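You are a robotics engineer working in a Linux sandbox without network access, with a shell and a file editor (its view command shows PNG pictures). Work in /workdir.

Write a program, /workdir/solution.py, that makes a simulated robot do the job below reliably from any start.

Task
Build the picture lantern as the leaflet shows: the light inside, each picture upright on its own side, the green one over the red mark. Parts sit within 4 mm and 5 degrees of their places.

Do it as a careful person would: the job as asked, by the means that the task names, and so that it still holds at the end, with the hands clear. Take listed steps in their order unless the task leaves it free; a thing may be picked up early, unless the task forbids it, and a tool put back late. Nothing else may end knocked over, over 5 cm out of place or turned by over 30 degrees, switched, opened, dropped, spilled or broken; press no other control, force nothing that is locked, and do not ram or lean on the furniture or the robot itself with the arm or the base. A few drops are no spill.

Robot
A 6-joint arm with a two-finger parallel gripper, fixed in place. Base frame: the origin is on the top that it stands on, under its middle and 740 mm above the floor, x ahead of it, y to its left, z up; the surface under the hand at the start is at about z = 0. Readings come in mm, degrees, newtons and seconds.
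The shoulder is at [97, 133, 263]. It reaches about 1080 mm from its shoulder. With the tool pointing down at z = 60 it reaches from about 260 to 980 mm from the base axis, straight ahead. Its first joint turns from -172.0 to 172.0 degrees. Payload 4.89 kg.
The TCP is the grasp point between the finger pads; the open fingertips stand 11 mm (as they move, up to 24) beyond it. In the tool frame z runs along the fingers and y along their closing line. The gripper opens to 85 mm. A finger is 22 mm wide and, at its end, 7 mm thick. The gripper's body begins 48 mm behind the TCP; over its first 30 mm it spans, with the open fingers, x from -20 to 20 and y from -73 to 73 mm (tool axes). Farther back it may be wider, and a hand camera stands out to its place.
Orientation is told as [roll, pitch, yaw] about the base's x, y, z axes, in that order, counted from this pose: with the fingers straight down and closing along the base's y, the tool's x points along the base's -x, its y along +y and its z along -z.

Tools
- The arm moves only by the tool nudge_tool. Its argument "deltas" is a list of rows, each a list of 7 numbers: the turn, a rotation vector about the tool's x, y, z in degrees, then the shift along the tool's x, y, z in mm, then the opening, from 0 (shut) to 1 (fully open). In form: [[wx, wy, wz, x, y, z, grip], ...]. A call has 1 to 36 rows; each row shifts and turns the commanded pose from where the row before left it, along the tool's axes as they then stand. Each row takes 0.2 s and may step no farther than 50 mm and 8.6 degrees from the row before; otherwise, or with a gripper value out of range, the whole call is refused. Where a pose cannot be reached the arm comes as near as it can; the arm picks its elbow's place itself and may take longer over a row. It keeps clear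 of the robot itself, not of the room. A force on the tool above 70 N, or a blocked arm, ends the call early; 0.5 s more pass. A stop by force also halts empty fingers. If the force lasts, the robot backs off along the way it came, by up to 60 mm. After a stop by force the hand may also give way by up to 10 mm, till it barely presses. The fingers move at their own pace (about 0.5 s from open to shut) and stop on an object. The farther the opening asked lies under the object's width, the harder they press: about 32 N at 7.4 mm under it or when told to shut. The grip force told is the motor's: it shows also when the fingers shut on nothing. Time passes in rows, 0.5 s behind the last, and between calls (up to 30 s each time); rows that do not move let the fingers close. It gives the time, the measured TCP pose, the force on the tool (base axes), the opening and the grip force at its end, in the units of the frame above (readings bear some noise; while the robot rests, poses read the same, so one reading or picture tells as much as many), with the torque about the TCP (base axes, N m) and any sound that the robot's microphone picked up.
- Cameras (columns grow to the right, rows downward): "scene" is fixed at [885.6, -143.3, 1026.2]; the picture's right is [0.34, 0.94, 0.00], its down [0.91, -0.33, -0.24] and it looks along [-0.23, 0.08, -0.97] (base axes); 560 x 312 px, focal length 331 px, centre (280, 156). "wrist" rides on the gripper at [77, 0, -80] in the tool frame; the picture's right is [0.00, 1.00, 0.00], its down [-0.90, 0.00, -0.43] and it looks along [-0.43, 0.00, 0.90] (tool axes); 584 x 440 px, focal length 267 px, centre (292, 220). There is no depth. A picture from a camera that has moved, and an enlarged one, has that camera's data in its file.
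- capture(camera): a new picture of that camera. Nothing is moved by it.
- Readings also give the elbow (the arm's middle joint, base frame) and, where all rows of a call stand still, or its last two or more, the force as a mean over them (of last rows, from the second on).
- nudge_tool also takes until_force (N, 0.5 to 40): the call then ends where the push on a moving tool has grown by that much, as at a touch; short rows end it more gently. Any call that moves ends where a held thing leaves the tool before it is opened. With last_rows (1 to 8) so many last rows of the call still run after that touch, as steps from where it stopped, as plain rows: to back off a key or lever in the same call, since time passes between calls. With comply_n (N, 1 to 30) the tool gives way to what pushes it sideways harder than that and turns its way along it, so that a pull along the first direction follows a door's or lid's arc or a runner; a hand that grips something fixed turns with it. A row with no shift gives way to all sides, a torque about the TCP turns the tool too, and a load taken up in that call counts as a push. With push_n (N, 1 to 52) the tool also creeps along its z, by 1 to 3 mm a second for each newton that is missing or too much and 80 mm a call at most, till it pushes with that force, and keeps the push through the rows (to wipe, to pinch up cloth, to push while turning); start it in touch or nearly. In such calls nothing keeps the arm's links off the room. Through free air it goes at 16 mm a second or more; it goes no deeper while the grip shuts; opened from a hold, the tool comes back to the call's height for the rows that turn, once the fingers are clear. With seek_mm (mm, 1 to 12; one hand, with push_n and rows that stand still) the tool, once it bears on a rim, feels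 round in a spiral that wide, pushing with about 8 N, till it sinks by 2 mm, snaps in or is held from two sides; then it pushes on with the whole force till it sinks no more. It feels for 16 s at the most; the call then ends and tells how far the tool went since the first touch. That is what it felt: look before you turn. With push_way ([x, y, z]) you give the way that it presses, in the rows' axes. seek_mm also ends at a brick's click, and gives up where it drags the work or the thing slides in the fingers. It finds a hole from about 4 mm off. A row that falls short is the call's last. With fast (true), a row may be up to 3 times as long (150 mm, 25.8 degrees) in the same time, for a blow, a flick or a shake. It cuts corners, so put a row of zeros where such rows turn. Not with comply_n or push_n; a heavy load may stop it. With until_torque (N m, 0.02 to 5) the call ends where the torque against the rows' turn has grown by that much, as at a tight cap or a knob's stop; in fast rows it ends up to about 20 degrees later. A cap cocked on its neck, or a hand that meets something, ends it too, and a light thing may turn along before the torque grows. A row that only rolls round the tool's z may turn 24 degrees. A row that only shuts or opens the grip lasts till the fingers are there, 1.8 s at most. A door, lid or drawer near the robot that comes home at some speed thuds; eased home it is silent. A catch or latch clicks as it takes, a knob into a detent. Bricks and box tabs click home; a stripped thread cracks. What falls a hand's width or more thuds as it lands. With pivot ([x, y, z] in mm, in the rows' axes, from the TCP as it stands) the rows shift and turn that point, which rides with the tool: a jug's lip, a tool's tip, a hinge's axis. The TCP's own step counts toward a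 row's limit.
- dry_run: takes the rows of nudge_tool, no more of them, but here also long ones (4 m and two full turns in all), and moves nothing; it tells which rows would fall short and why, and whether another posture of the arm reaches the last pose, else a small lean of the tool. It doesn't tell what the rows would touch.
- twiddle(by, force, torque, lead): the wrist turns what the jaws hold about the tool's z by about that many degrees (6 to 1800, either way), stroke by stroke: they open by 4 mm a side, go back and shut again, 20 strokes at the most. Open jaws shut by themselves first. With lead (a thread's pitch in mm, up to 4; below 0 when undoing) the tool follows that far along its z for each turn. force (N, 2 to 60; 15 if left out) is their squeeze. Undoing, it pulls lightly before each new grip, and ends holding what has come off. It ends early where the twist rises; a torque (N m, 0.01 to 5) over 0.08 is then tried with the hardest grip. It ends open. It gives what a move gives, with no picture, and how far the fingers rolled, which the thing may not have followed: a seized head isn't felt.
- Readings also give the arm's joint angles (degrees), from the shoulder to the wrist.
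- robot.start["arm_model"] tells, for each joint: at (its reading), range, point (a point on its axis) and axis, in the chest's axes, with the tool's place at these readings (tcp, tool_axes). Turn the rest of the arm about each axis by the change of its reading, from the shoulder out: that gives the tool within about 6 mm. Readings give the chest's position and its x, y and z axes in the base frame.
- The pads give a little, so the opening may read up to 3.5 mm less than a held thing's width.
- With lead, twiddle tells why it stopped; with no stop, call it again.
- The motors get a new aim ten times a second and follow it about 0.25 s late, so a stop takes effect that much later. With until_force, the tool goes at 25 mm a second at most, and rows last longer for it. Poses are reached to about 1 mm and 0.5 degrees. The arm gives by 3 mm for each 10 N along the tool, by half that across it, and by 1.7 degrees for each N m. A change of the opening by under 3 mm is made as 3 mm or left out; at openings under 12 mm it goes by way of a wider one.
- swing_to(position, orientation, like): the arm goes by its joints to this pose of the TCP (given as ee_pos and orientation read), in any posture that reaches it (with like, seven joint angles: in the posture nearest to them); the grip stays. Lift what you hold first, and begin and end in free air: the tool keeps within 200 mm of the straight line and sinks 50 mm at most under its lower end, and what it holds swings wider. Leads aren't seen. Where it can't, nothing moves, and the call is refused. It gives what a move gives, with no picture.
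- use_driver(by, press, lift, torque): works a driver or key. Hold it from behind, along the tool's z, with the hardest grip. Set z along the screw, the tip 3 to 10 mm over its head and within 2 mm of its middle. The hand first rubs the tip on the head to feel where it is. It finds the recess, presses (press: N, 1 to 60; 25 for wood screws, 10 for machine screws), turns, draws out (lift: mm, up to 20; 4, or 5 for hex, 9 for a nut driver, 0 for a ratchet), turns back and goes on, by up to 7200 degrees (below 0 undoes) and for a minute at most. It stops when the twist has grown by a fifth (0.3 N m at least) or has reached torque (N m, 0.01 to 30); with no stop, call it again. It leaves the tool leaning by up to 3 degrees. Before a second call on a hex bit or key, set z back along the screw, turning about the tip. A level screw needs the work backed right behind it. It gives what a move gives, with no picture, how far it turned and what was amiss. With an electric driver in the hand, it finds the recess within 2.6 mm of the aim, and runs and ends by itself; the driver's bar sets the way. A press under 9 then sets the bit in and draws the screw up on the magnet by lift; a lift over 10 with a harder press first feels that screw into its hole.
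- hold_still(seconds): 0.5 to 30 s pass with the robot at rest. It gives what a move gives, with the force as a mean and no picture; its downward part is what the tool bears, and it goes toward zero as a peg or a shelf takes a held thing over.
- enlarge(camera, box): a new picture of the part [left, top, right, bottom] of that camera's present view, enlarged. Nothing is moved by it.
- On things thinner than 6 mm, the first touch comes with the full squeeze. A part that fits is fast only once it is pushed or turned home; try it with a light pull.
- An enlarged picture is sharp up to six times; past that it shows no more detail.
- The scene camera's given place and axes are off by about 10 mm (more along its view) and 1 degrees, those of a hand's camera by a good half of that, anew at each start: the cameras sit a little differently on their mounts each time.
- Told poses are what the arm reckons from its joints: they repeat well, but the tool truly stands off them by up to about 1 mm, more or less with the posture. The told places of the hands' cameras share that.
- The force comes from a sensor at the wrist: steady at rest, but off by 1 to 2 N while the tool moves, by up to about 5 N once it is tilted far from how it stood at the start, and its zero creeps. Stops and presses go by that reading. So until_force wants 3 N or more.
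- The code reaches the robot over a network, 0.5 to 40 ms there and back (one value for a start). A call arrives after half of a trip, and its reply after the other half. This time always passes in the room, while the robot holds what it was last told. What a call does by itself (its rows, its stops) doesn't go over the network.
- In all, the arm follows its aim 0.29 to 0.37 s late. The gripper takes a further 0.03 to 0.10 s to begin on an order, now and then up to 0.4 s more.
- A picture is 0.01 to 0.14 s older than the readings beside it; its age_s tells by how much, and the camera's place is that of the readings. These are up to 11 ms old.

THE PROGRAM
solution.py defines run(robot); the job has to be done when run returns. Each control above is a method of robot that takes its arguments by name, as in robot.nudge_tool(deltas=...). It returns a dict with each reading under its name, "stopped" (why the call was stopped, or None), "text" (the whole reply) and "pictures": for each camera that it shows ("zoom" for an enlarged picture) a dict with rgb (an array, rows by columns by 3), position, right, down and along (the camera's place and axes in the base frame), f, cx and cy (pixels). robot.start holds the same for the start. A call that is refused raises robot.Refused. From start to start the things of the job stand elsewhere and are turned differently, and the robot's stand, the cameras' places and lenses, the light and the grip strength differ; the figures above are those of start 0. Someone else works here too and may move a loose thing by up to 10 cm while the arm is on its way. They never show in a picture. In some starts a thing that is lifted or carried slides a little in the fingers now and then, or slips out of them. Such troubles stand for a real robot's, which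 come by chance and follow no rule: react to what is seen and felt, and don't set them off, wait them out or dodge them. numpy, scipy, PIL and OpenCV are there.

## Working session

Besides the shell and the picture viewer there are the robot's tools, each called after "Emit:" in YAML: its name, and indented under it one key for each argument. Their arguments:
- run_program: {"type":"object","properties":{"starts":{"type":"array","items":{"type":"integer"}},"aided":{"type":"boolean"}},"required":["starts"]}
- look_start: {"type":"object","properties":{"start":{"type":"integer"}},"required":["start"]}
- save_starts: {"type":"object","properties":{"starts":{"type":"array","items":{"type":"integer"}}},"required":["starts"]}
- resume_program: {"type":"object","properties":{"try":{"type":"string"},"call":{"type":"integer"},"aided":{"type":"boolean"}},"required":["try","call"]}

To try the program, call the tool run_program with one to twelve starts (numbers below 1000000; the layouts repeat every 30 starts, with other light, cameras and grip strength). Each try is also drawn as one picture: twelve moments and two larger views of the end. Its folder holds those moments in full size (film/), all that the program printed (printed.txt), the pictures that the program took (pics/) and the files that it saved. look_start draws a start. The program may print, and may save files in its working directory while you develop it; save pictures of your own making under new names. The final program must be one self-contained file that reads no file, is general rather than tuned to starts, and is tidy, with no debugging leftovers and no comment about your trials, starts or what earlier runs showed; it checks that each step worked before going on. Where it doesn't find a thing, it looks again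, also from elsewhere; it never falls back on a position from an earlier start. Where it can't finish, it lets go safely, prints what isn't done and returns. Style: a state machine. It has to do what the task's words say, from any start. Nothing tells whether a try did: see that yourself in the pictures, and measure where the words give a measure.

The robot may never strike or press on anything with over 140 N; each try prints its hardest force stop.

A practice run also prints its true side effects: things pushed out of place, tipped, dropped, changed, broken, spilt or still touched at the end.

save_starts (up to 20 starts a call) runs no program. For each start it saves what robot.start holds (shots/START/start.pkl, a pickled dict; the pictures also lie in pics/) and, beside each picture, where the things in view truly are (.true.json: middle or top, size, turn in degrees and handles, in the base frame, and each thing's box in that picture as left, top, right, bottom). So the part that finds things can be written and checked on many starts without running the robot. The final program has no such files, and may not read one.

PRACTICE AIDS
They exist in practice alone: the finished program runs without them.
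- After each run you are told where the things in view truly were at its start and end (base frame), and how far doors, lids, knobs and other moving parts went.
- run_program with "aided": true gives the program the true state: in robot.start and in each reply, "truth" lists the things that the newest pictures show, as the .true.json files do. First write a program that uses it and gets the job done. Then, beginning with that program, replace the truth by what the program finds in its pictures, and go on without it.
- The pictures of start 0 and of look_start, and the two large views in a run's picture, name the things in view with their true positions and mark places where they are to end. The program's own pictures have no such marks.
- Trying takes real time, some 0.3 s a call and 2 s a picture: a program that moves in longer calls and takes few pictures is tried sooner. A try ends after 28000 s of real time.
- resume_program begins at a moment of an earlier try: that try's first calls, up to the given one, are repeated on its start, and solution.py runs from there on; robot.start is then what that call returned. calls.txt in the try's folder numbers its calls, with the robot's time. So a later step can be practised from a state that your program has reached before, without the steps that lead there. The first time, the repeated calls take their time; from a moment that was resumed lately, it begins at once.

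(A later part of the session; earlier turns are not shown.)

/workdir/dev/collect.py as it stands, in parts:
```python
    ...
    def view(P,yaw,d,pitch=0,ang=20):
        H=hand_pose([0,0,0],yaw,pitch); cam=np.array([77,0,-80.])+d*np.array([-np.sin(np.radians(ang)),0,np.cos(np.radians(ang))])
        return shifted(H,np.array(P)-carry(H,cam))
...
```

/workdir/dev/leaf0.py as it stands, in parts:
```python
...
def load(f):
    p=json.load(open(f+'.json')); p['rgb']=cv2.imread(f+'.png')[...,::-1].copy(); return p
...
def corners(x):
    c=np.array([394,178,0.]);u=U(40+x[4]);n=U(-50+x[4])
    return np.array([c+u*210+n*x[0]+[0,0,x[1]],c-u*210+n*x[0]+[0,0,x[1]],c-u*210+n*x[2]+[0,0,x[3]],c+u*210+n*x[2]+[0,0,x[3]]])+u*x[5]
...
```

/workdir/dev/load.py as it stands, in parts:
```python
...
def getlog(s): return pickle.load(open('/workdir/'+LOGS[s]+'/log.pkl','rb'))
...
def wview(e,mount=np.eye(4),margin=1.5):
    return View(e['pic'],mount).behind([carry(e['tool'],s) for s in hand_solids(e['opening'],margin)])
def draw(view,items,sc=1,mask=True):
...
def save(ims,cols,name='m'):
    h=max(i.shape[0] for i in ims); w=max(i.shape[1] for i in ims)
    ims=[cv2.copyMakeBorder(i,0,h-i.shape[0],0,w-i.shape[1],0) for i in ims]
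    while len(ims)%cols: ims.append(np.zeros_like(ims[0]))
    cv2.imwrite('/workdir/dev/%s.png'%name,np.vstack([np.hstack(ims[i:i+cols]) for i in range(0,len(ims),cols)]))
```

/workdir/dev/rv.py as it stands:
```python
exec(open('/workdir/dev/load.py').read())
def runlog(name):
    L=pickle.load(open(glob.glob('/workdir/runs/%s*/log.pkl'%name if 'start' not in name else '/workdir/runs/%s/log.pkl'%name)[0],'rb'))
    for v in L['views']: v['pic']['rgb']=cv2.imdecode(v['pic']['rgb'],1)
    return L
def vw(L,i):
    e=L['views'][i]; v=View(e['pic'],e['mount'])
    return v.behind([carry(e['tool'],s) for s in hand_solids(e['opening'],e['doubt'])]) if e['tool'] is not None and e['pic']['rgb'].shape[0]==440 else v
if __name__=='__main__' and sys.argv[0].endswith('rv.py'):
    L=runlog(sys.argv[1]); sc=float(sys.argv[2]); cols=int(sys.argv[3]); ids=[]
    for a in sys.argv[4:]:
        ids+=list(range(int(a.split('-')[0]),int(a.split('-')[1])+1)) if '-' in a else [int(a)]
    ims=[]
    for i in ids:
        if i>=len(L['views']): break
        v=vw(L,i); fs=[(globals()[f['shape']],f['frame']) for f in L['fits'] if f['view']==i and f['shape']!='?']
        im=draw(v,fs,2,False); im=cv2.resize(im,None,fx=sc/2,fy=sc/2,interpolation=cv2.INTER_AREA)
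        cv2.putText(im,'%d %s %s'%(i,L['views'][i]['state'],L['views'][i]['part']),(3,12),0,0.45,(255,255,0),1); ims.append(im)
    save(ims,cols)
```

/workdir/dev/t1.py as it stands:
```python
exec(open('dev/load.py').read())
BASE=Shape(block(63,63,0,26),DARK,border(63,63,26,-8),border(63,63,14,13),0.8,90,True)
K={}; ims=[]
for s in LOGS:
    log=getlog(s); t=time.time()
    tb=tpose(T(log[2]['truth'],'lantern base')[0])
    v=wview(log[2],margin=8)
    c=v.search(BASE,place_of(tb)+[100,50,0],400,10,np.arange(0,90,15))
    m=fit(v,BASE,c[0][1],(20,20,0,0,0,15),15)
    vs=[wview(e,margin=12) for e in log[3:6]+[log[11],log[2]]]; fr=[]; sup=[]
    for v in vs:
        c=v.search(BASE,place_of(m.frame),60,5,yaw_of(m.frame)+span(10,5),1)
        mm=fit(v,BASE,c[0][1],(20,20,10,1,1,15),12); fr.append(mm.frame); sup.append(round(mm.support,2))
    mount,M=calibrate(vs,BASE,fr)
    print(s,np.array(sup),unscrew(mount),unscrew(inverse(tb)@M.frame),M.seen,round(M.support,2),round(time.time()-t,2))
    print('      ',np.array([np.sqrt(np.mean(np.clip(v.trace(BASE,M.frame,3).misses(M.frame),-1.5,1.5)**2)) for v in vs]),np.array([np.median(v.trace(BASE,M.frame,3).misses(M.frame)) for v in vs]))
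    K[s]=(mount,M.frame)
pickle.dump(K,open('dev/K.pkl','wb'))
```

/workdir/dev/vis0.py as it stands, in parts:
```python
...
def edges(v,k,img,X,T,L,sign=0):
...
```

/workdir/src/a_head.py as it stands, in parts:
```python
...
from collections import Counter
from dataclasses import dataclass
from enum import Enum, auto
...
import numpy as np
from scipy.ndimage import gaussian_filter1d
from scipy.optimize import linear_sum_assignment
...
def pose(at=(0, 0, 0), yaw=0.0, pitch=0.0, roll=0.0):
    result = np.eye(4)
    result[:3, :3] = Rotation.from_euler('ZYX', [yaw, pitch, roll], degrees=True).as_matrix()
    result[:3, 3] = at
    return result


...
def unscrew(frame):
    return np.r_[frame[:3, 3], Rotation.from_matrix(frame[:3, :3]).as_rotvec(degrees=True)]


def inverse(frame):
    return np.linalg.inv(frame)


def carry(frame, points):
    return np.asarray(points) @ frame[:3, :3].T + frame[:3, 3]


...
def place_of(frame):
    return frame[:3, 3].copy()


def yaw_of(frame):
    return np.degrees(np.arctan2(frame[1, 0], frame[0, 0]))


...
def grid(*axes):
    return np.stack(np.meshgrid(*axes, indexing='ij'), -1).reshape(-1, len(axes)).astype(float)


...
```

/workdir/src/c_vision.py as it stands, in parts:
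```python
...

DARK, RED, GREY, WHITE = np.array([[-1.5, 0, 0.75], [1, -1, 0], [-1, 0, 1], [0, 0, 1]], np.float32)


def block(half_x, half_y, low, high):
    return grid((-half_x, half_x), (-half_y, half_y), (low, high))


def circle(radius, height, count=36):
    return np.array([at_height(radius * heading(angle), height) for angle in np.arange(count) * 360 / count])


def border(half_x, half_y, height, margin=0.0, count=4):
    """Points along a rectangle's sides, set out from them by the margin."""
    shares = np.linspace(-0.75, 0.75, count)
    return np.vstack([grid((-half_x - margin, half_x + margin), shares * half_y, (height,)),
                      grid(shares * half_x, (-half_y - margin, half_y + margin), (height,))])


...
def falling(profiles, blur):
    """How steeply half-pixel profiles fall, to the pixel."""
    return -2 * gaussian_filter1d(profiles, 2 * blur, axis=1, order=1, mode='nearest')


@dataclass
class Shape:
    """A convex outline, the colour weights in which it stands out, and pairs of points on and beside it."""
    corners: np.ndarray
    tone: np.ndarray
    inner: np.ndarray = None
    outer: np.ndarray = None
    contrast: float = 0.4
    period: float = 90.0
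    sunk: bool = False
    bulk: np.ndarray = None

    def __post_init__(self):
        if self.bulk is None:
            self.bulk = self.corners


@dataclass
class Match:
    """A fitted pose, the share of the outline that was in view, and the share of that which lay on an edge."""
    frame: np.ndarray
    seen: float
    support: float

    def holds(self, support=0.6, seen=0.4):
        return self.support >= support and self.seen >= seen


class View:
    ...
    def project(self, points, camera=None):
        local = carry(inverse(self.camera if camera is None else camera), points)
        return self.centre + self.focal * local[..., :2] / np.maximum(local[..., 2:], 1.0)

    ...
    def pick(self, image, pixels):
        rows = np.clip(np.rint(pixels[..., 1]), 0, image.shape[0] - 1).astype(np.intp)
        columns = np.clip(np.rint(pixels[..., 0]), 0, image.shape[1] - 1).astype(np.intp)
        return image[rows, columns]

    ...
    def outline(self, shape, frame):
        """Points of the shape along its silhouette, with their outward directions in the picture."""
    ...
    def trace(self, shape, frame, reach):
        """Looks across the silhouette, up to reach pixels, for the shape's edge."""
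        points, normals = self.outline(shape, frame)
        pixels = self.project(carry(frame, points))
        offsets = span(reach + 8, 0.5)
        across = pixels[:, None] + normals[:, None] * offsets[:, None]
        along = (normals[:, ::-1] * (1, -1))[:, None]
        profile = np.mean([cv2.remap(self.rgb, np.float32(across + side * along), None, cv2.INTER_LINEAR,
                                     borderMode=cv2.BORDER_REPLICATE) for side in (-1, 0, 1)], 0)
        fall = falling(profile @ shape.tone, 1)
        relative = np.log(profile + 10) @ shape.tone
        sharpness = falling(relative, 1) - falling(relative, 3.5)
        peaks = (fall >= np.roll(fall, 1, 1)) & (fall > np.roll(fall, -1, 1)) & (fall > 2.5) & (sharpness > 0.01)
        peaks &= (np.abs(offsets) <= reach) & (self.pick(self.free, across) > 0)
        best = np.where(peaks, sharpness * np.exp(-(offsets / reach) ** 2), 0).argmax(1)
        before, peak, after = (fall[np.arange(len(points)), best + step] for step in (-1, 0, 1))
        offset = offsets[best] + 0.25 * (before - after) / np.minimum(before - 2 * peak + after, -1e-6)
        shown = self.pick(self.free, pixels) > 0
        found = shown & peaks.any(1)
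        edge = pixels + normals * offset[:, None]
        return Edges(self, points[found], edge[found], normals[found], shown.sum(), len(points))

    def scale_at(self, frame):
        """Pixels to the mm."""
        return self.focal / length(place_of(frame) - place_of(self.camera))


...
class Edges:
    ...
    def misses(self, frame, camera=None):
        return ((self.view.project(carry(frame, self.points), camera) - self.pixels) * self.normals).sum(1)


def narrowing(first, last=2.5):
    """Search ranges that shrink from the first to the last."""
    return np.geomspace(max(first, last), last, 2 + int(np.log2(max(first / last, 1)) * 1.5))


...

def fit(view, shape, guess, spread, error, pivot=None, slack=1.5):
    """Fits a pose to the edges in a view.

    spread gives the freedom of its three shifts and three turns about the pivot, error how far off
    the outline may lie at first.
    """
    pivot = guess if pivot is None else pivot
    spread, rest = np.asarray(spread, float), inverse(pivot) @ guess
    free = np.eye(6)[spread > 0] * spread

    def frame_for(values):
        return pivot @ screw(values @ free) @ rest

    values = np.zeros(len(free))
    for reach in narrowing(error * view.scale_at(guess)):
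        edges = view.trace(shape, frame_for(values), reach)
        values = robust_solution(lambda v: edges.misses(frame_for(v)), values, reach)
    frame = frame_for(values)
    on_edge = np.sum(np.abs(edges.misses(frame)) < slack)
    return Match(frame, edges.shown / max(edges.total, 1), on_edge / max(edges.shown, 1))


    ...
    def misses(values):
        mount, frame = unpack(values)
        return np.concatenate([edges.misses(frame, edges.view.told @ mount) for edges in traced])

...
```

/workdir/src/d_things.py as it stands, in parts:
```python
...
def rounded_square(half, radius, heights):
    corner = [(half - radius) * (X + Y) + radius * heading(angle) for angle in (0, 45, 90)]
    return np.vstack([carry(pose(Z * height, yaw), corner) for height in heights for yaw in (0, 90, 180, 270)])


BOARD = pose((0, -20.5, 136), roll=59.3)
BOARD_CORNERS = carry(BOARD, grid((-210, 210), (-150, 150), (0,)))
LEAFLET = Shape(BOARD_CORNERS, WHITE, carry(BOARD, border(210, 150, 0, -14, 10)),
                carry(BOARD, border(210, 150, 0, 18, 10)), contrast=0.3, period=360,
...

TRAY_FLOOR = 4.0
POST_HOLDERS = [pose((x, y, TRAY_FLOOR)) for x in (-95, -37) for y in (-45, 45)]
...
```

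View /workdir/dev/m.png

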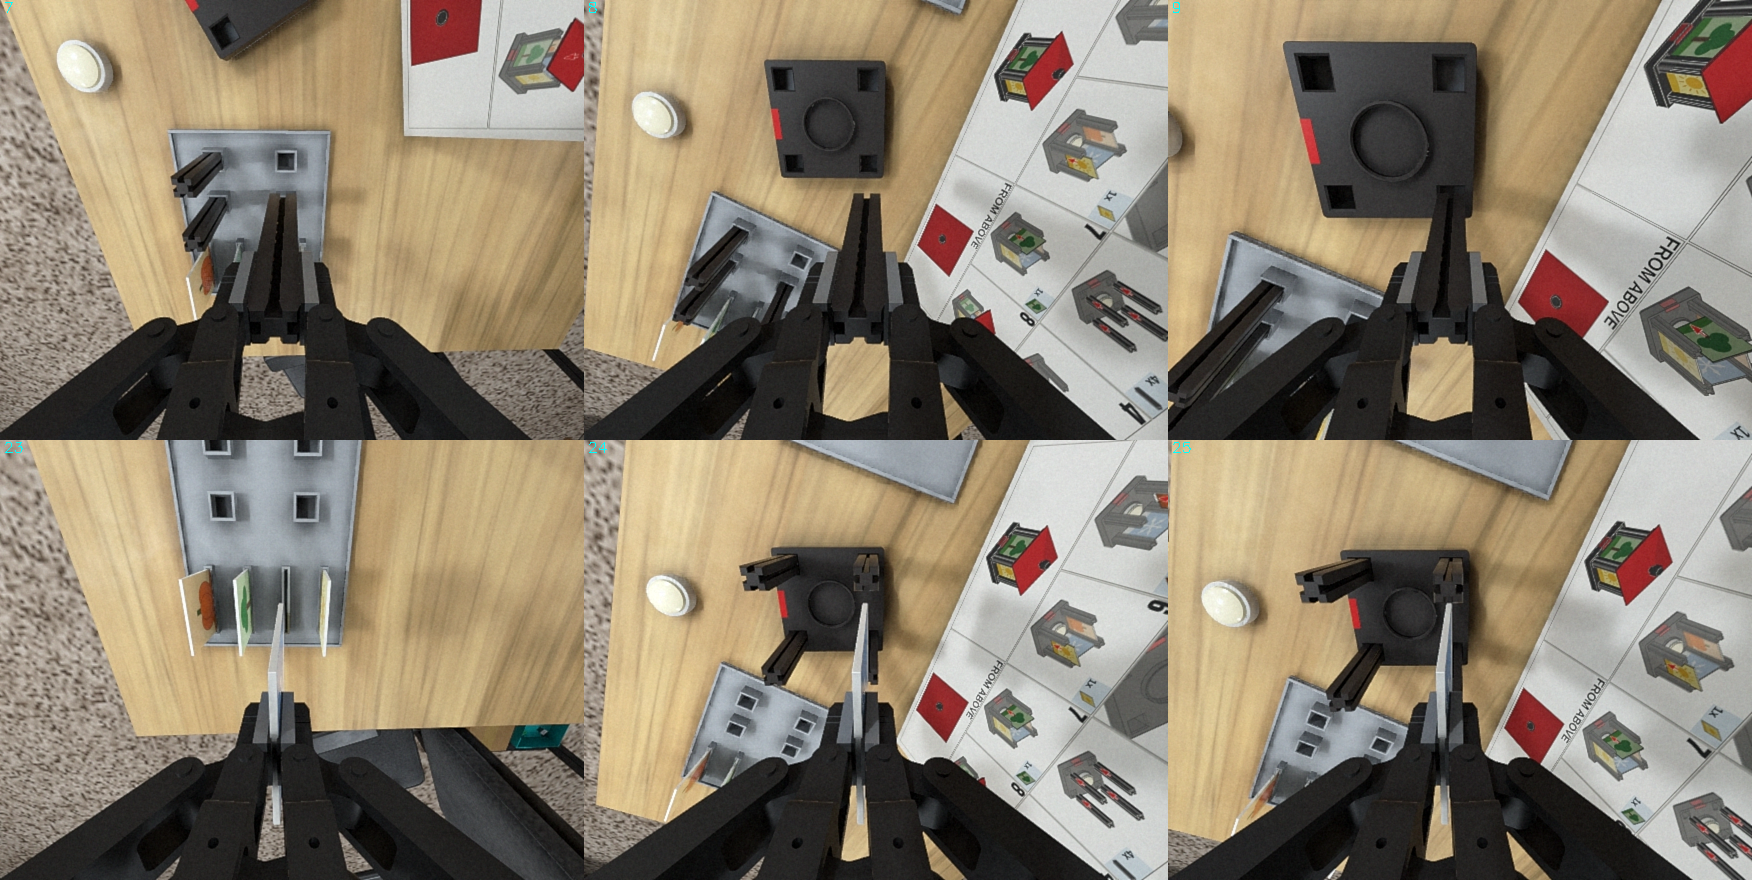

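```bash
cd /workdir && python3 - <<'EOF'
import re
p='src/c_vision.py'; s=open(p).read()
s=s.replace('''DARK, RED, GREY, WHITE = np.array([[-1.5, 0, 0.75], [1, -1, 0], [-1, 0, 1], [0, 0, 1]], np.float32)
''','''# Weights of red, green and blue in which a thing stands out from what lies around it.
DARK, BLACK, RED, GREY, WHITE = np.array([[-1.5, 0, 0.75], [-0.5, -0.5, 0], [1, -1, 0], [-1, 0, 1], [0, 0, 1]],
                                         np.float32)
''')
old=s[s.index('@dataclass\nclass Shape:'):s.index('@dataclass\nclass Match:')]
new='''@dataclass
class Shape:
    """A convex body, with the tones that show its edges.

    To be searched for, it needs pairs of points on and beside it, which differ by the contrast in its tone.
    The lower edges of a sunk shape are not to be trusted.
    """
    corners: np.ndarray
    edge_tones: tuple
    tone: np.ndarray = None
    inner: np.ndarray = None
    outer: np.ndarray = None
    contrast: float = 0.4
    period: float = 90.0
    sunk: bool = False
    bulk: np.ndarray = None

    def __post_init__(self):
        if self.bulk is None:
            self.bulk = self.corners

    def above(self, height):
        """What shows of the shape when it stands this deep in something."""
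        return replace(self, corners=np.maximum(self.corners, (-np.inf, -np.inf, height)), sunk=True)


'''
s=s.replace(old,new)
old=s[s.index('        fall = falling(profile @ shape.tone, 1)'):s.index('        shown = self.pick(self.free, pixels) > 0')]
new='''        tones = np.transpose(shape.edge_tones)
        fall = falling(profile @ tones, 1)
        relative = np.log(profile + 10) @ tones
        sharpness = falling(relative, 1) - falling(relative, 3.5)
        peaks = (fall >= np.roll(fall, 1, 1)) & (fall > np.roll(fall, -1, 1)) & (fall > 2) & (sharpness > 0.01)
        peaks &= ((np.abs(offsets) <= reach) & (self.pick(self.free, across) > 0))[..., None]
        merit = np.where(peaks, sharpness * np.exp(-(offsets[:, None] / reach) ** 2), 0)
        best, tone = merit.max(2).argmax(1), merit.max(1).argmax(1)
        before, peak, after = (fall[np.arange(len(points)), best + step, tone] for step in (-1, 0, 1))
        offset = offsets[best] + 0.25 * (before - after) / np.minimum(before - 2 * peak + after, -1e-6)
'''
s=s.replace(old,new)
s=s.replace("found = shown & peaks.any(1)","found = shown & peaks.any((1, 2))")
s=s.replace("def fit(view, shape, guess, spread, error, pivot=None, slack=1.5):","def fit(view, shape, guess, spread, error, pivot=None):")
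s=s.replace('''    for reach in narrowing(error * view.scale_at(guess)):
''','''    scale = view.scale_at(guess @ pose(shape.corners.mean(0)))
    slack = max(1.5, 0.6 * scale)
    for reach in narrowing(error * scale, 1.6 * slack):
''')
s=s.replace("def narrowing(first, last=2.5):","def narrowing(first, last):")
open(p,'w').write(s)
p='src/a_head.py'; s=open(p).read()
s=s.replace("from dataclasses import dataclass","from dataclasses import dataclass, replace")
open(p,'w').write(s)
p='src/d_things.py'; s=open(p).read()
old=s[s.index('LEAFLET = Shape('):s.index('TRAY_FLOOR =')]
new='''LEAFLET = Shape(BOARD_CORNERS, (WHITE,), WHITE, carry(BOARD, border(210, 150, 0, -14, 10)),
                carry(BOARD, border(210, 150, 0, 18, 10)), contrast=0.3, period=360,
                bulk=np.vstack([BOARD_CORNERS, grid((-210, 210), (97,), (0,))]))
BASE = Shape(rounded_square(63, 4, (0, 26)), (GREY,), DARK, border(63, 63, 26, -8), border(63, 63, 14, 13),
             contrast=0.8, sunk=True, bulk=block(63, 63, 0, 26))
TRAY = Shape(block(130, 100, 0, 9.5), (GREY,), GREY, border(130, 100, 6, -10, 6), border(130, 100, 4, 12, 6),
             contrast=0.3, period=180, sunk=True)
LIGHT = Shape(np.vstack([circle(24.9, 2.6), circle(24.9, 16.7), circle(21.3, 22)]), (WHITE, GREY), WHITE,
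              circle(15, 22, 12), circle(36, 10, 12), contrast=0.3, period=15,
              bulk=np.vstack([circle(27, 0, 8), circle(25, 24, 8)]))
ROOF = Shape(block(66, 66, 8, 11.5), (RED,), RED, border(66, 66, 16, -10), border(66, 66, 10, 10), contrast=0.7,
             bulk=np.vstack([block(66, 66, 0, 12), grid((-12, 12), (-12, 12), (60,))]))
POST = Shape(np.vstack([block(10, 10, 0, 117), block(9, 9, 117, 120)]), (BLACK,), bulk=block(10, 10, 0, 120))
PANEL = Shape(block(39, 1.5, 0, 90), (WHITE, GREY), period=180)

'''
s=s.replace(old,new)
open(p,'w').write(s)
EOF
sed -i '/^BASE=Shape/d' dev/t1.py; cp dev/K.pkl dev/K_old.pkl; python3 dev/t1.py; python3 - <<'EOF'
exec(open('/workdir/dev/load.py').read())
A=pickle.load(open('/workdir/dev/K_old.pkl','rb')); B=pickle.load(open('/workdir/dev/K.pkl','rb'))
for s in A: print(s,unscrew(inverse(A[s][0])@B[s][0]),unscrew(inverse(A[s][1])@B[s][1]))
EOF
```

```text
20 [0.93 0.8  0.87 0.74 0.91] [ 2.21 -7.17 -3.42  0.25 -0.34  0.01] [-1.04  1.08  0.    0.    0.   -0.2 ] 1.0 0.83 0.3
       [0.42 0.49 0.46 0.39 0.34] [ 0.23 -0.12 -0.07 -0.    0.27]
12 [0.88 0.91 0.9  0.72 0.82] [ 4.95  1.2  -7.77 -0.39  0.57 -0.03] [ 0.99 -0.69  0.    0.    0.    0.14] 1.0 0.78 0.27
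       [0.54 0.45 0.44 0.22 0.39] [ 0.12 -0.1  -0.    0.09  0.28]
2 [0.86 0.85 0.87 0.61 0.84] [ 1.71  0.33  4.41 -0.23  0.11  0.09] [ 0.67 -0.27  0.    0.    0.    0.14] 1.0 0.59 0.26
       [0.27 0.26 0.34 0.15 0.33] [0.04 0.05 0.02 0.05 0.26]
29 [0.98 0.91 0.91 0.82 0.82] [  2.55   8.93 -12.8   -0.15   0.11   0.14] [-0.53  0.21  0.    0.    0.   -0.33] 1.0 0.82 0.27
       [0.22 0.36 0.27 0.36 0.42] [ 0.04  0.02 -0.04  0.05  0.36]
3 [0.96 0.9  0.9  0.8  0.82] [ 0.59  5.14 -6.09  0.25  0.14 -0.16] [ 0.8  -0.95  0.    0.    0.    0.21] 1.0 0.78 0.26
       [0.22 0.33 0.25 0.36 0.38] [-0.04  0.12 -0.02  0.05  0.26]
23 [0.95 0.84 0.88 0.83 0.82] [-2.32 -3.8  -8.9  -0.    0.36  0.27] [ 1.    0.91  0.    0.    0.   -0.19] 1.0 0.78 0.25
       [0.39 0.46 0.41 0.24 0.47] [ 0.09  0.01 -0.08  0.06  0.39]
27 [0.85 0.85 0.85 0.89 0.88] [ 1.41 -8.44 -9.98  0.    0.15  0.4 ] [-1.42  0.92  0.    0.    0.    0.36] 1.0 0.87 0.28
       [0.44 0.45 0.46 0.16 0.39] [-0.12  0.11 -0.01  0.06  0.25]
5 [0.66 0.82 0.83 0.45 0.71] [-3.68  7.16 -2.7   0.    0.02 -0.07] [-0.69  0.94  0.    0.    0.   -0.28] 1.0 0.45 0.29
       [0.3  0.29 0.18 0.45 0.16] [-0.1   0.01  0.03  0.15  0.06]
14 [0.97 0.87 0.89 0.74 0.88] [-4.63 -2.37 -8.98  0.19 -0.37 -0.02] [-0.69 -0.92  0.    0.    0.   -0.28] 1.0 0.76 0.3
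       [0.38 0.47 0.4  0.25 0.4 ] [ 0.01 -0.03  0.06  0.14  0.27]
20 [-0.03 -0.07 -0.16 -0.02  0.01  0.  ] [ 0.    0.01  0.    0.    0.   -0.  ]
12 [-0.16  0.33 -0.03  0.04  0.03  0.02] [-0.05  0.01  0.    0.    0.   -0.01]
2 [-0.04  0.18 -0.05  0.02  0.    0.02] [-0.01 -0.    0.    0.    0.   -0.02]
29 [-0.11  0.18 -0.06  0.01  0.02  0.04] [-0.    0.02  0.    0.    0.   -0.02]
3 [-0.01  0.09 -0.05 -0.   -0.    0.03] [ 0.    0.01  0.    0.    0.   -0.03]
23 [-0.04  0.09 -0.1   0.01  0.    0.03] [ 0.01  0.    0.    0.    0.   -0.04]
27 [-0.06  0.1  -0.25  0.01  0.01  0.06] [ 0.01  0.    0.    0.    0.   -0.04]
5 [ 0.06 -0.1  -0.15 -0.02 -0.01 -0.04] [-0.01 -0.04  0.    0.    0.    0.05]
14 [-0.02  0.15 -0.13  0.01  0.    0.01] [0.   0.04 0.   0.   0.   0.  ]
```

```bash
cd /workdir && cat >> dev/load.py <<'EOF'
def drawfit(view,shape,fr,sc=2,crop=True):
    im=draw(view,[],sc)
    scale=view.scale_at(fr@pose(shape.corners.mean(0))); slack=max(1.5,0.6*scale)
    pts,_=view.outline(shape,fr); px=view.project(carry(fr,pts))
    for p in px: cv2.circle(im,tuple(int(v) for v in np.clip((p+.5)*sc,-9999,9999)),1,(0,0,255),-1)
    e=view.trace(shape,fr,1.6*slack); ms=e.misses(fr)
    for p,q,m in zip(view.project(carry(fr,e.points)),e.pixels,ms):
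        cv2.circle(im,tuple(int(v) for v in (p+.5)*sc),1,(0,255,0) if abs(m)<slack else (0,255,255),-1)
    if crop:
        lo=np.clip(px.min(0)-15,0,None)*sc; hi=(px.max(0)+15)*sc
        im=im[int(lo[1]):int(hi[1]),int(lo[0]):int(hi[0])]
    return im
def fitto(im,w,h):
    k=min(w/im.shape[1],h/im.shape[0]); return cv2.resize(im,None,fx=k,fy=k,interpolation=cv2.INTER_AREA)
EOF
python3 - <<'EOF'
exec(open('/workdir/dev/rv.py').read())
K=pickle.load(open('/workdir/dev/K.pkl','rb'))
ims=[]
for s,i in ((5,11),(5,3),(2,11),(20,4),(5,2),(12,11)):
    log=getlog(s); v=wview(log[i],K[s][0]); ims.append(fitto(drawfit(v,BASE,K[s][1],3),500,450))
save(ims,3)
EOF
```

```text
(no output)
```

View /workdir/dev/m.png

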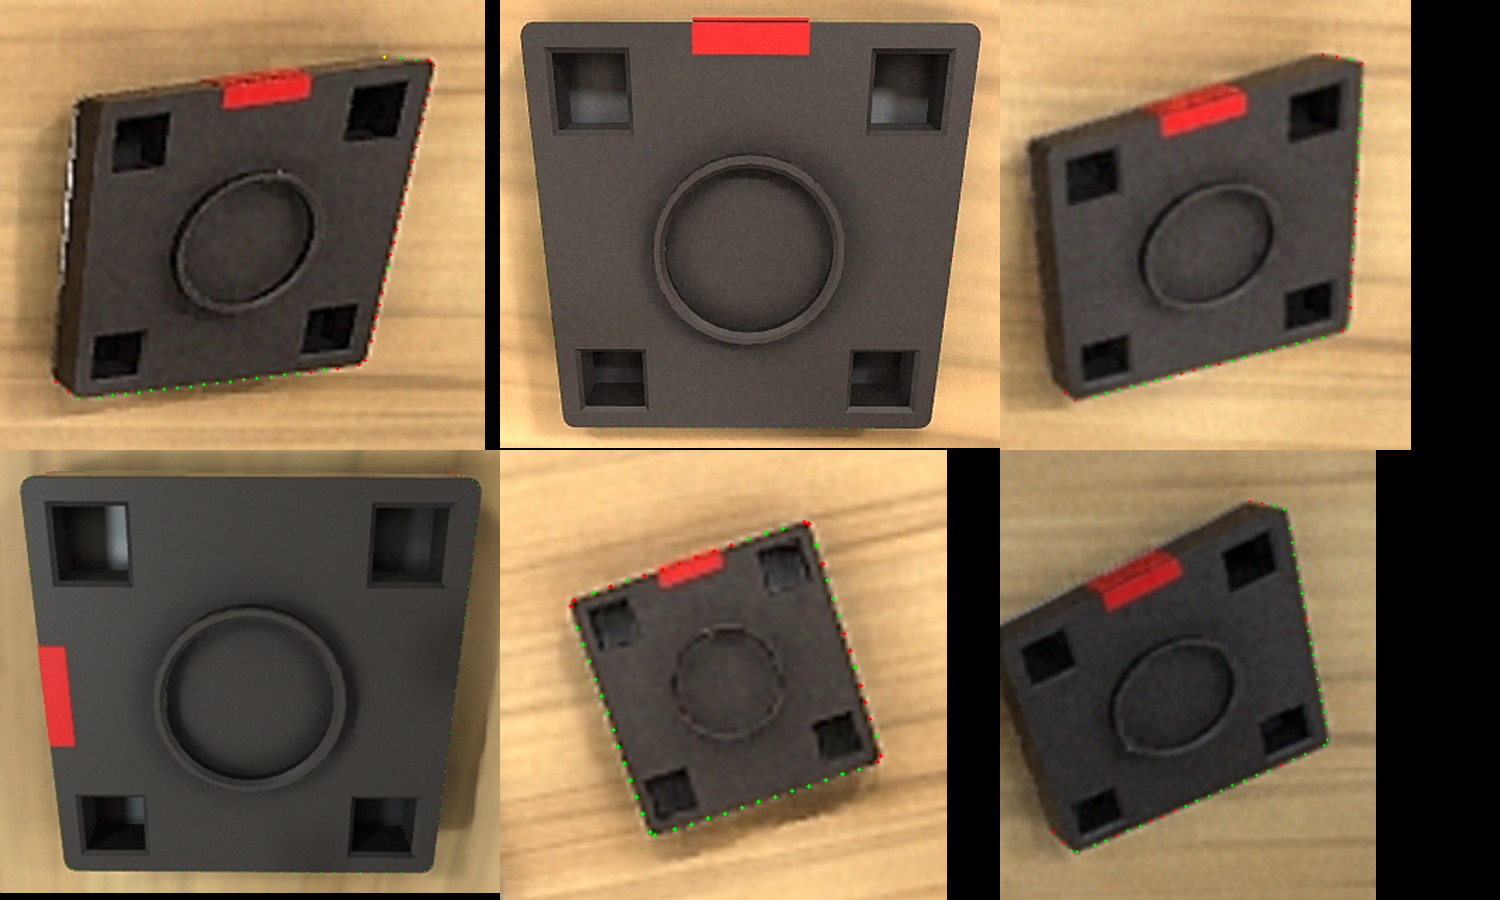

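```bash
cd /workdir && python3 - <<'EOF'
p='src/c_vision.py'; s=open(p).read()
s=s.replace("sharpness = falling(relative, 1) - falling(relative, 3.5)","sharpness = maximum_filter1d(falling(relative, 1) - falling(relative, 3.5), 7, axis=1)")
s=s.replace("(sharpness > 0.01)","(sharpness > 0.015)")
open(p,'w').write(s)
p='src/a_head.py'; s=open(p).read()
s=s.replace("import gaussian_filter1d","import gaussian_filter1d, maximum_filter1d")
open(p,'w').write(s)
EOF
python3 dev/t1.py | grep -v '^  '; cat > dev/refit.py <<'EOF'
exec(open('/workdir/dev/rv.py').read())
L=runlog(sys.argv[1]); names=sys.argv[2].split(',')
for f in L['fits']:
    if f['shape'] in names and f['support']>float(sys.argv[3]):
        v=vw(L,f['view']); m=fit(v,globals()[f['shape']],f['guess'],f['spread'],f['error'])
        print(f['view'],L['views'][f['view']]['state'],f['shape'],'old %.2f new %.2f'%(f['support'],m.support),place_of(m.frame),'%.1f'%yaw_of(m.frame))
EOF
python3 dev/refit.py 012 BASE 0.3 | head -24;  python3 dev/refit.py 012 LIGHT,TRAY,ROOF,POST 0.0 | head -50
```

```text
20 [0.96 0.84 0.87 0.98 0.93] [ 2.22 -7.13 -3.41  0.25 -0.34  0.01] [-1.04  1.08  0.    0.    0.   -0.21] 1.0 0.84 0.31
12 [0.88 0.91 0.9  0.96 0.93] [ 4.95  1.23 -7.77 -0.38  0.57 -0.03] [ 0.99 -0.69  0.    0.    0.    0.14] 1.0 0.91 0.26
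2 [0.91 0.91 0.91 0.96 0.91] [ 1.65  0.39  4.43 -0.22  0.12  0.1 ] [ 0.68 -0.27  0.    0.    0.    0.13] 1.0 0.91 0.26
29 [1.   0.91 0.91 0.82 0.93] [  2.51   8.95 -12.8   -0.15   0.12   0.13] [-0.53  0.21  0.    0.    0.   -0.31] 1.0 0.91 0.24
3 [1.   0.91 0.91 1.   0.93] [ 0.5   5.18 -6.06  0.26  0.16 -0.18] [ 0.8  -0.95  0.    0.    0.    0.23] 1.0 0.91 0.24
23 [0.98 0.86 0.88 0.98 0.93] [-2.33 -3.72 -8.89  0.01  0.36  0.28] [ 1.    0.91  0.    0.    0.   -0.2 ] 1.0 0.89 0.25
27 [0.85 0.85 0.85 0.98 0.93] [ 1.4  -8.45 -9.99  0.    0.15  0.38] [-1.42  0.92  0.    0.    0.    0.37] 1.0 0.87 0.24
5 [1.   0.92 0.92 0.98 0.93] [-3.8   7.24 -2.67  0.02  0.04 -0.03] [-0.68  0.95  0.    0.    0.   -0.31] 1.0 0.92 0.25
14 [0.97 0.87 0.89 0.89 0.93] [-4.69 -2.41 -8.98  0.18 -0.35 -0.03] [-0.69 -0.93  0.    0.    0.   -0.27] 1.0 0.89 0.25
4 FIND_BASE BASE old 0.85 new 0.85 [539.49  43.08   0.  ] 71.9
4 FIND_BASE BASE old 0.33 new 0.45 [718.86 165.88   0.  ] 42.6
5 CALIBRATE BASE old 0.59 new 0.87 [547.05  40.7   -7.18] 71.8
5 CALIBRATE BASE old 0.61 new 0.29 [557.45  40.92   0.34] 72.0
6 FIND_BASE BASE old 0.87 new 0.85 [540.6   43.56   0.  ] 72.0
6 FIND_BASE BASE old 0.40 new 0.42 [720.98 166.67   0.  ] 42.9
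7 CALIBRATE BASE old 0.60 new 0.87 [547.12  40.56  -7.36] 71.9
7 CALIBRATE BASE old 0.38 new 0.35 [555.86  41.32   0.1 ] 71.8
8 FIND_BASE BASE old 0.89 new 0.85 [539.48  42.97   0.  ] 71.8
8 FIND_BASE BASE old 0.33 new 0.45 [719.42 165.95   0.  ] 42.5
9 CALIBRATE BASE old 0.69 new 0.87 [547.02  40.37  -7.18] 71.9
9 CALIBRATE BASE old 0.61 new 0.30 [558.03  40.26   0.03] 72.0
10 FIND_BASE BASE old 0.87 new 0.83 [539.55  43.28   0.  ] 71.8
10 FIND_BASE BASE old 0.40 new 0.48 [719.43 165.94   0.  ] 42.5
11 CALIBRATE BASE old 0.68 new 0.87 [546.99  40.75  -7.08] 71.9
11 CALIBRATE BASE old 0.45 new 0.28 [559.83  39.89  -0.18] 72.0
12 FIND_BASE BASE old 0.89 new 0.83 [539.9   43.06   0.  ] 71.7
12 FIND_BASE BASE old 0.33 new 0.45 [719.6  165.65   0.  ] 42.4
13 CALIBRATE BASE old 0.65 new 0.87 [547.16  40.66  -7.38] 71.9
13 CALIBRATE BASE old 0.37 new 0.30 [557.15  40.93  -0.05] 72.0
14 FIND_BASE BASE old 0.87 new 0.83 [539.57  43.39   0.  ] 71.8
14 FIND_BASE BASE old 0.37 new 0.45 [719.31 166.08   0.  ] 42.4
15 CALIBRATE BASE old 0.67 new 0.85 [547.1   40.51  -7.06] 71.9
15 CALIBRATE BASE old 0.42 new 0.29 [557.72  40.48   0.03] 72.0
35 SURVEY TRAY old 1.00 new 1.00 [ 390.29 -172.92    0.  ] 54.5
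35 SURVEY TRAY old 0.76 new 0.76 [759.64 243.36   0.  ] 43.0
35 SURVEY TRAY old 0.50 new 0.52 [ 415.21 -138.02    0.  ] 54.3
35 SURVEY TRAY old 0.15 new 0.15 [763.46 207.05   0.  ] 133.2
36 SURVEY TRAY old 0.58 new 0.58 [759.54 243.2    0.  ] 42.9
35 SURVEY ROOF old 1.00 new 1.00 [ 363.86 -211.77    1.11] 54.7
35 SURVEY ROOF old 0.53 new 0.72 [ 231.33 -585.93    2.01] 46.1
35 SURVEY LIGHT old 0.82 new 0.82 [737.4  -18.75   1.69] 0.0
35 SURVEY LIGHT old 0.49 new 0.47 [703.05 294.46   2.07] 0.0
35 SURVEY LIGHT old 0.46 new 0.29 [ 270.13 -188.67    1.97] 0.0
35 SURVEY LIGHT old 0.58 new 0.53 [730.79 118.7    2.06] 0.0
35 SURVEY LIGHT old 0.50 new 0.53 [630.57 227.58   1.95] 0.0
35 SURVEY LIGHT old 0.23 new 0.16 [976.2  518.87   2.03] 0.0
35 SURVEY LIGHT old 0.32 new 0.34 [ 299.05 -147.26    1.99] 0.0
35 SURVEY LIGHT old 0.47 new 0.45 [ 312.7  -560.22    2.05] 0.0
35 SURVEY LIGHT old 0.47 new 0.44 [999.09 494.47   2.1 ] 0.0
35 SURVEY LIGHT old 0.55 new 0.55 [902.75 -31.16   1.94] 0.0
37 APPROACH LIGHT old 1.00 new 1.00 [738.62 -20.11  -0.27] 0.0
38 APPROACH LIGHT old 1.00 new 1.00 [739.11 -20.15  -0.43] 0.0
39 APPROACH LIGHT old 0.05 new 0.08 [747.72 -18.96   0.63] 0.0
40 APPROACH LIGHT old 0.68 new 0.82 [793.77  11.38   1.16] 0.0
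40 APPROACH LIGHT old 0.31 new 0.31 [756.89 134.28   2.29] 0.0
40 APPROACH LIGHT old 0.24 new 0.26 [739.15 113.53   1.52] 0.0
40 APPROACH LIGHT old 0.33 new 0.33 [817.97 -50.44   1.83] 0.0
40 APPROACH LIGHT old 0.08 new 0.18 [670.18 103.06   2.02] 0.0
41 SEARCH LIGHT old 0.71 new 0.71 [792.74  13.45   1.74] 0.0
41 SEARCH LIGHT old 0.43 new 0.45 [703.83 294.71   2.12] 0.0
41 SEARCH LIGHT old 0.32 new 0.24 [ 272.95 -184.86    1.97] 0.0
41 SEARCH LIGHT old 0.21 new 0.26 [971.22 513.35   1.91] 0.0
41 SEARCH LIGHT old 0.69 new 0.50 [732.   118.76   1.99] 0.0
41 SEARCH LIGHT old 0.50 new 0.50 [1000.03  496.08    2.09] 0.0
41 SEARCH LIGHT old 0.12 new 0.29 [ 299.34 -147.19    1.96] 0.0
41 SEARCH LIGHT old 0.29 new 0.34 [705.05 186.58   2.01] 0.0
41 SEARCH LIGHT old 0.26 new 0.37 [782.64 226.54   2.09] 0.0
41 SEARCH LIGHT old 0.45 new 0.58 [629.1  225.72   1.91] 0.0
42 SEARCH LIGHT old 1.00 new 1.00 [796.58  11.41   1.73] 0.0
42 SEARCH LIGHT old 0.42 new 0.38 [991.87 468.09   1.94] 0.0
42 SEARCH LIGHT old 0.52 new 0.50 [628.22 219.88   1.83] 0.0
42 SEARCH LIGHT old 0.48 new 0.55 [756.91 241.99   2.19] 0.0
42 SEARCH LIGHT old 0.33 new 0.42 [881.14 263.04   2.12] 0.0
42 SEARCH LIGHT old 0.61 new 0.55 [737.8  112.79   2.01] 0.0
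42 SEARCH LIGHT old 0.36 new 0.36 [1076.36  463.49    1.96] 0.0
42 SEARCH LIGHT old 0.31 new 0.39 [710.6  199.69   2.02] 0.0
42 SEARCH LIGHT old 0.45 new 0.42 [809.74 182.34   2.2 ] 0.0
42 SEARCH LIGHT old 0.60 new 0.42 [ 280.09 -207.28    1.97] 0.0
43 APPROACH LIGHT old 1.00 new 1.00 [794.72  11.08   0.24] 0.0
44 APPROACH LIGHT old 1.00 new 1.00 [795.23  11.04  -0.41] 0.0
46 CARRY LIGHT old 0.43 new 0.87 [593.92  35.25 148.15] -2.8
47 CHECK LIGHT old 0.91 new 1.00 [550.29  48.11  25.26] -2.6
48 APPROACH TRAY old 0.81 new 0.69 [762.31 242.6    0.  ] 43.2
```

```bash
cd /workdir && python3 - <<'EOF'
exec(open('/workdir/dev/rv.py').read())
L=runlog('012'); ims=[]
for vid,name,k in ((35,'LIGHT',0),(40,'LIGHT',0),(41,'LIGHT',0),(35,'TRAY',1),(36,'TRAY',0),(48,'TRAY',0)):
    f=[f for f in L['fits'] if f['view']==vid and f['shape']==name][k]; v=vw(L,vid)
    m=fit(v,globals()[name],f['guess'],f['spread'],f['error'])
    ims.append(fitto(drawfit(v,globals()[name],m.frame,8 if name=='LIGHT' else 2),560,450))
save(ims,3)
EOF
```

```text
(no output)
```

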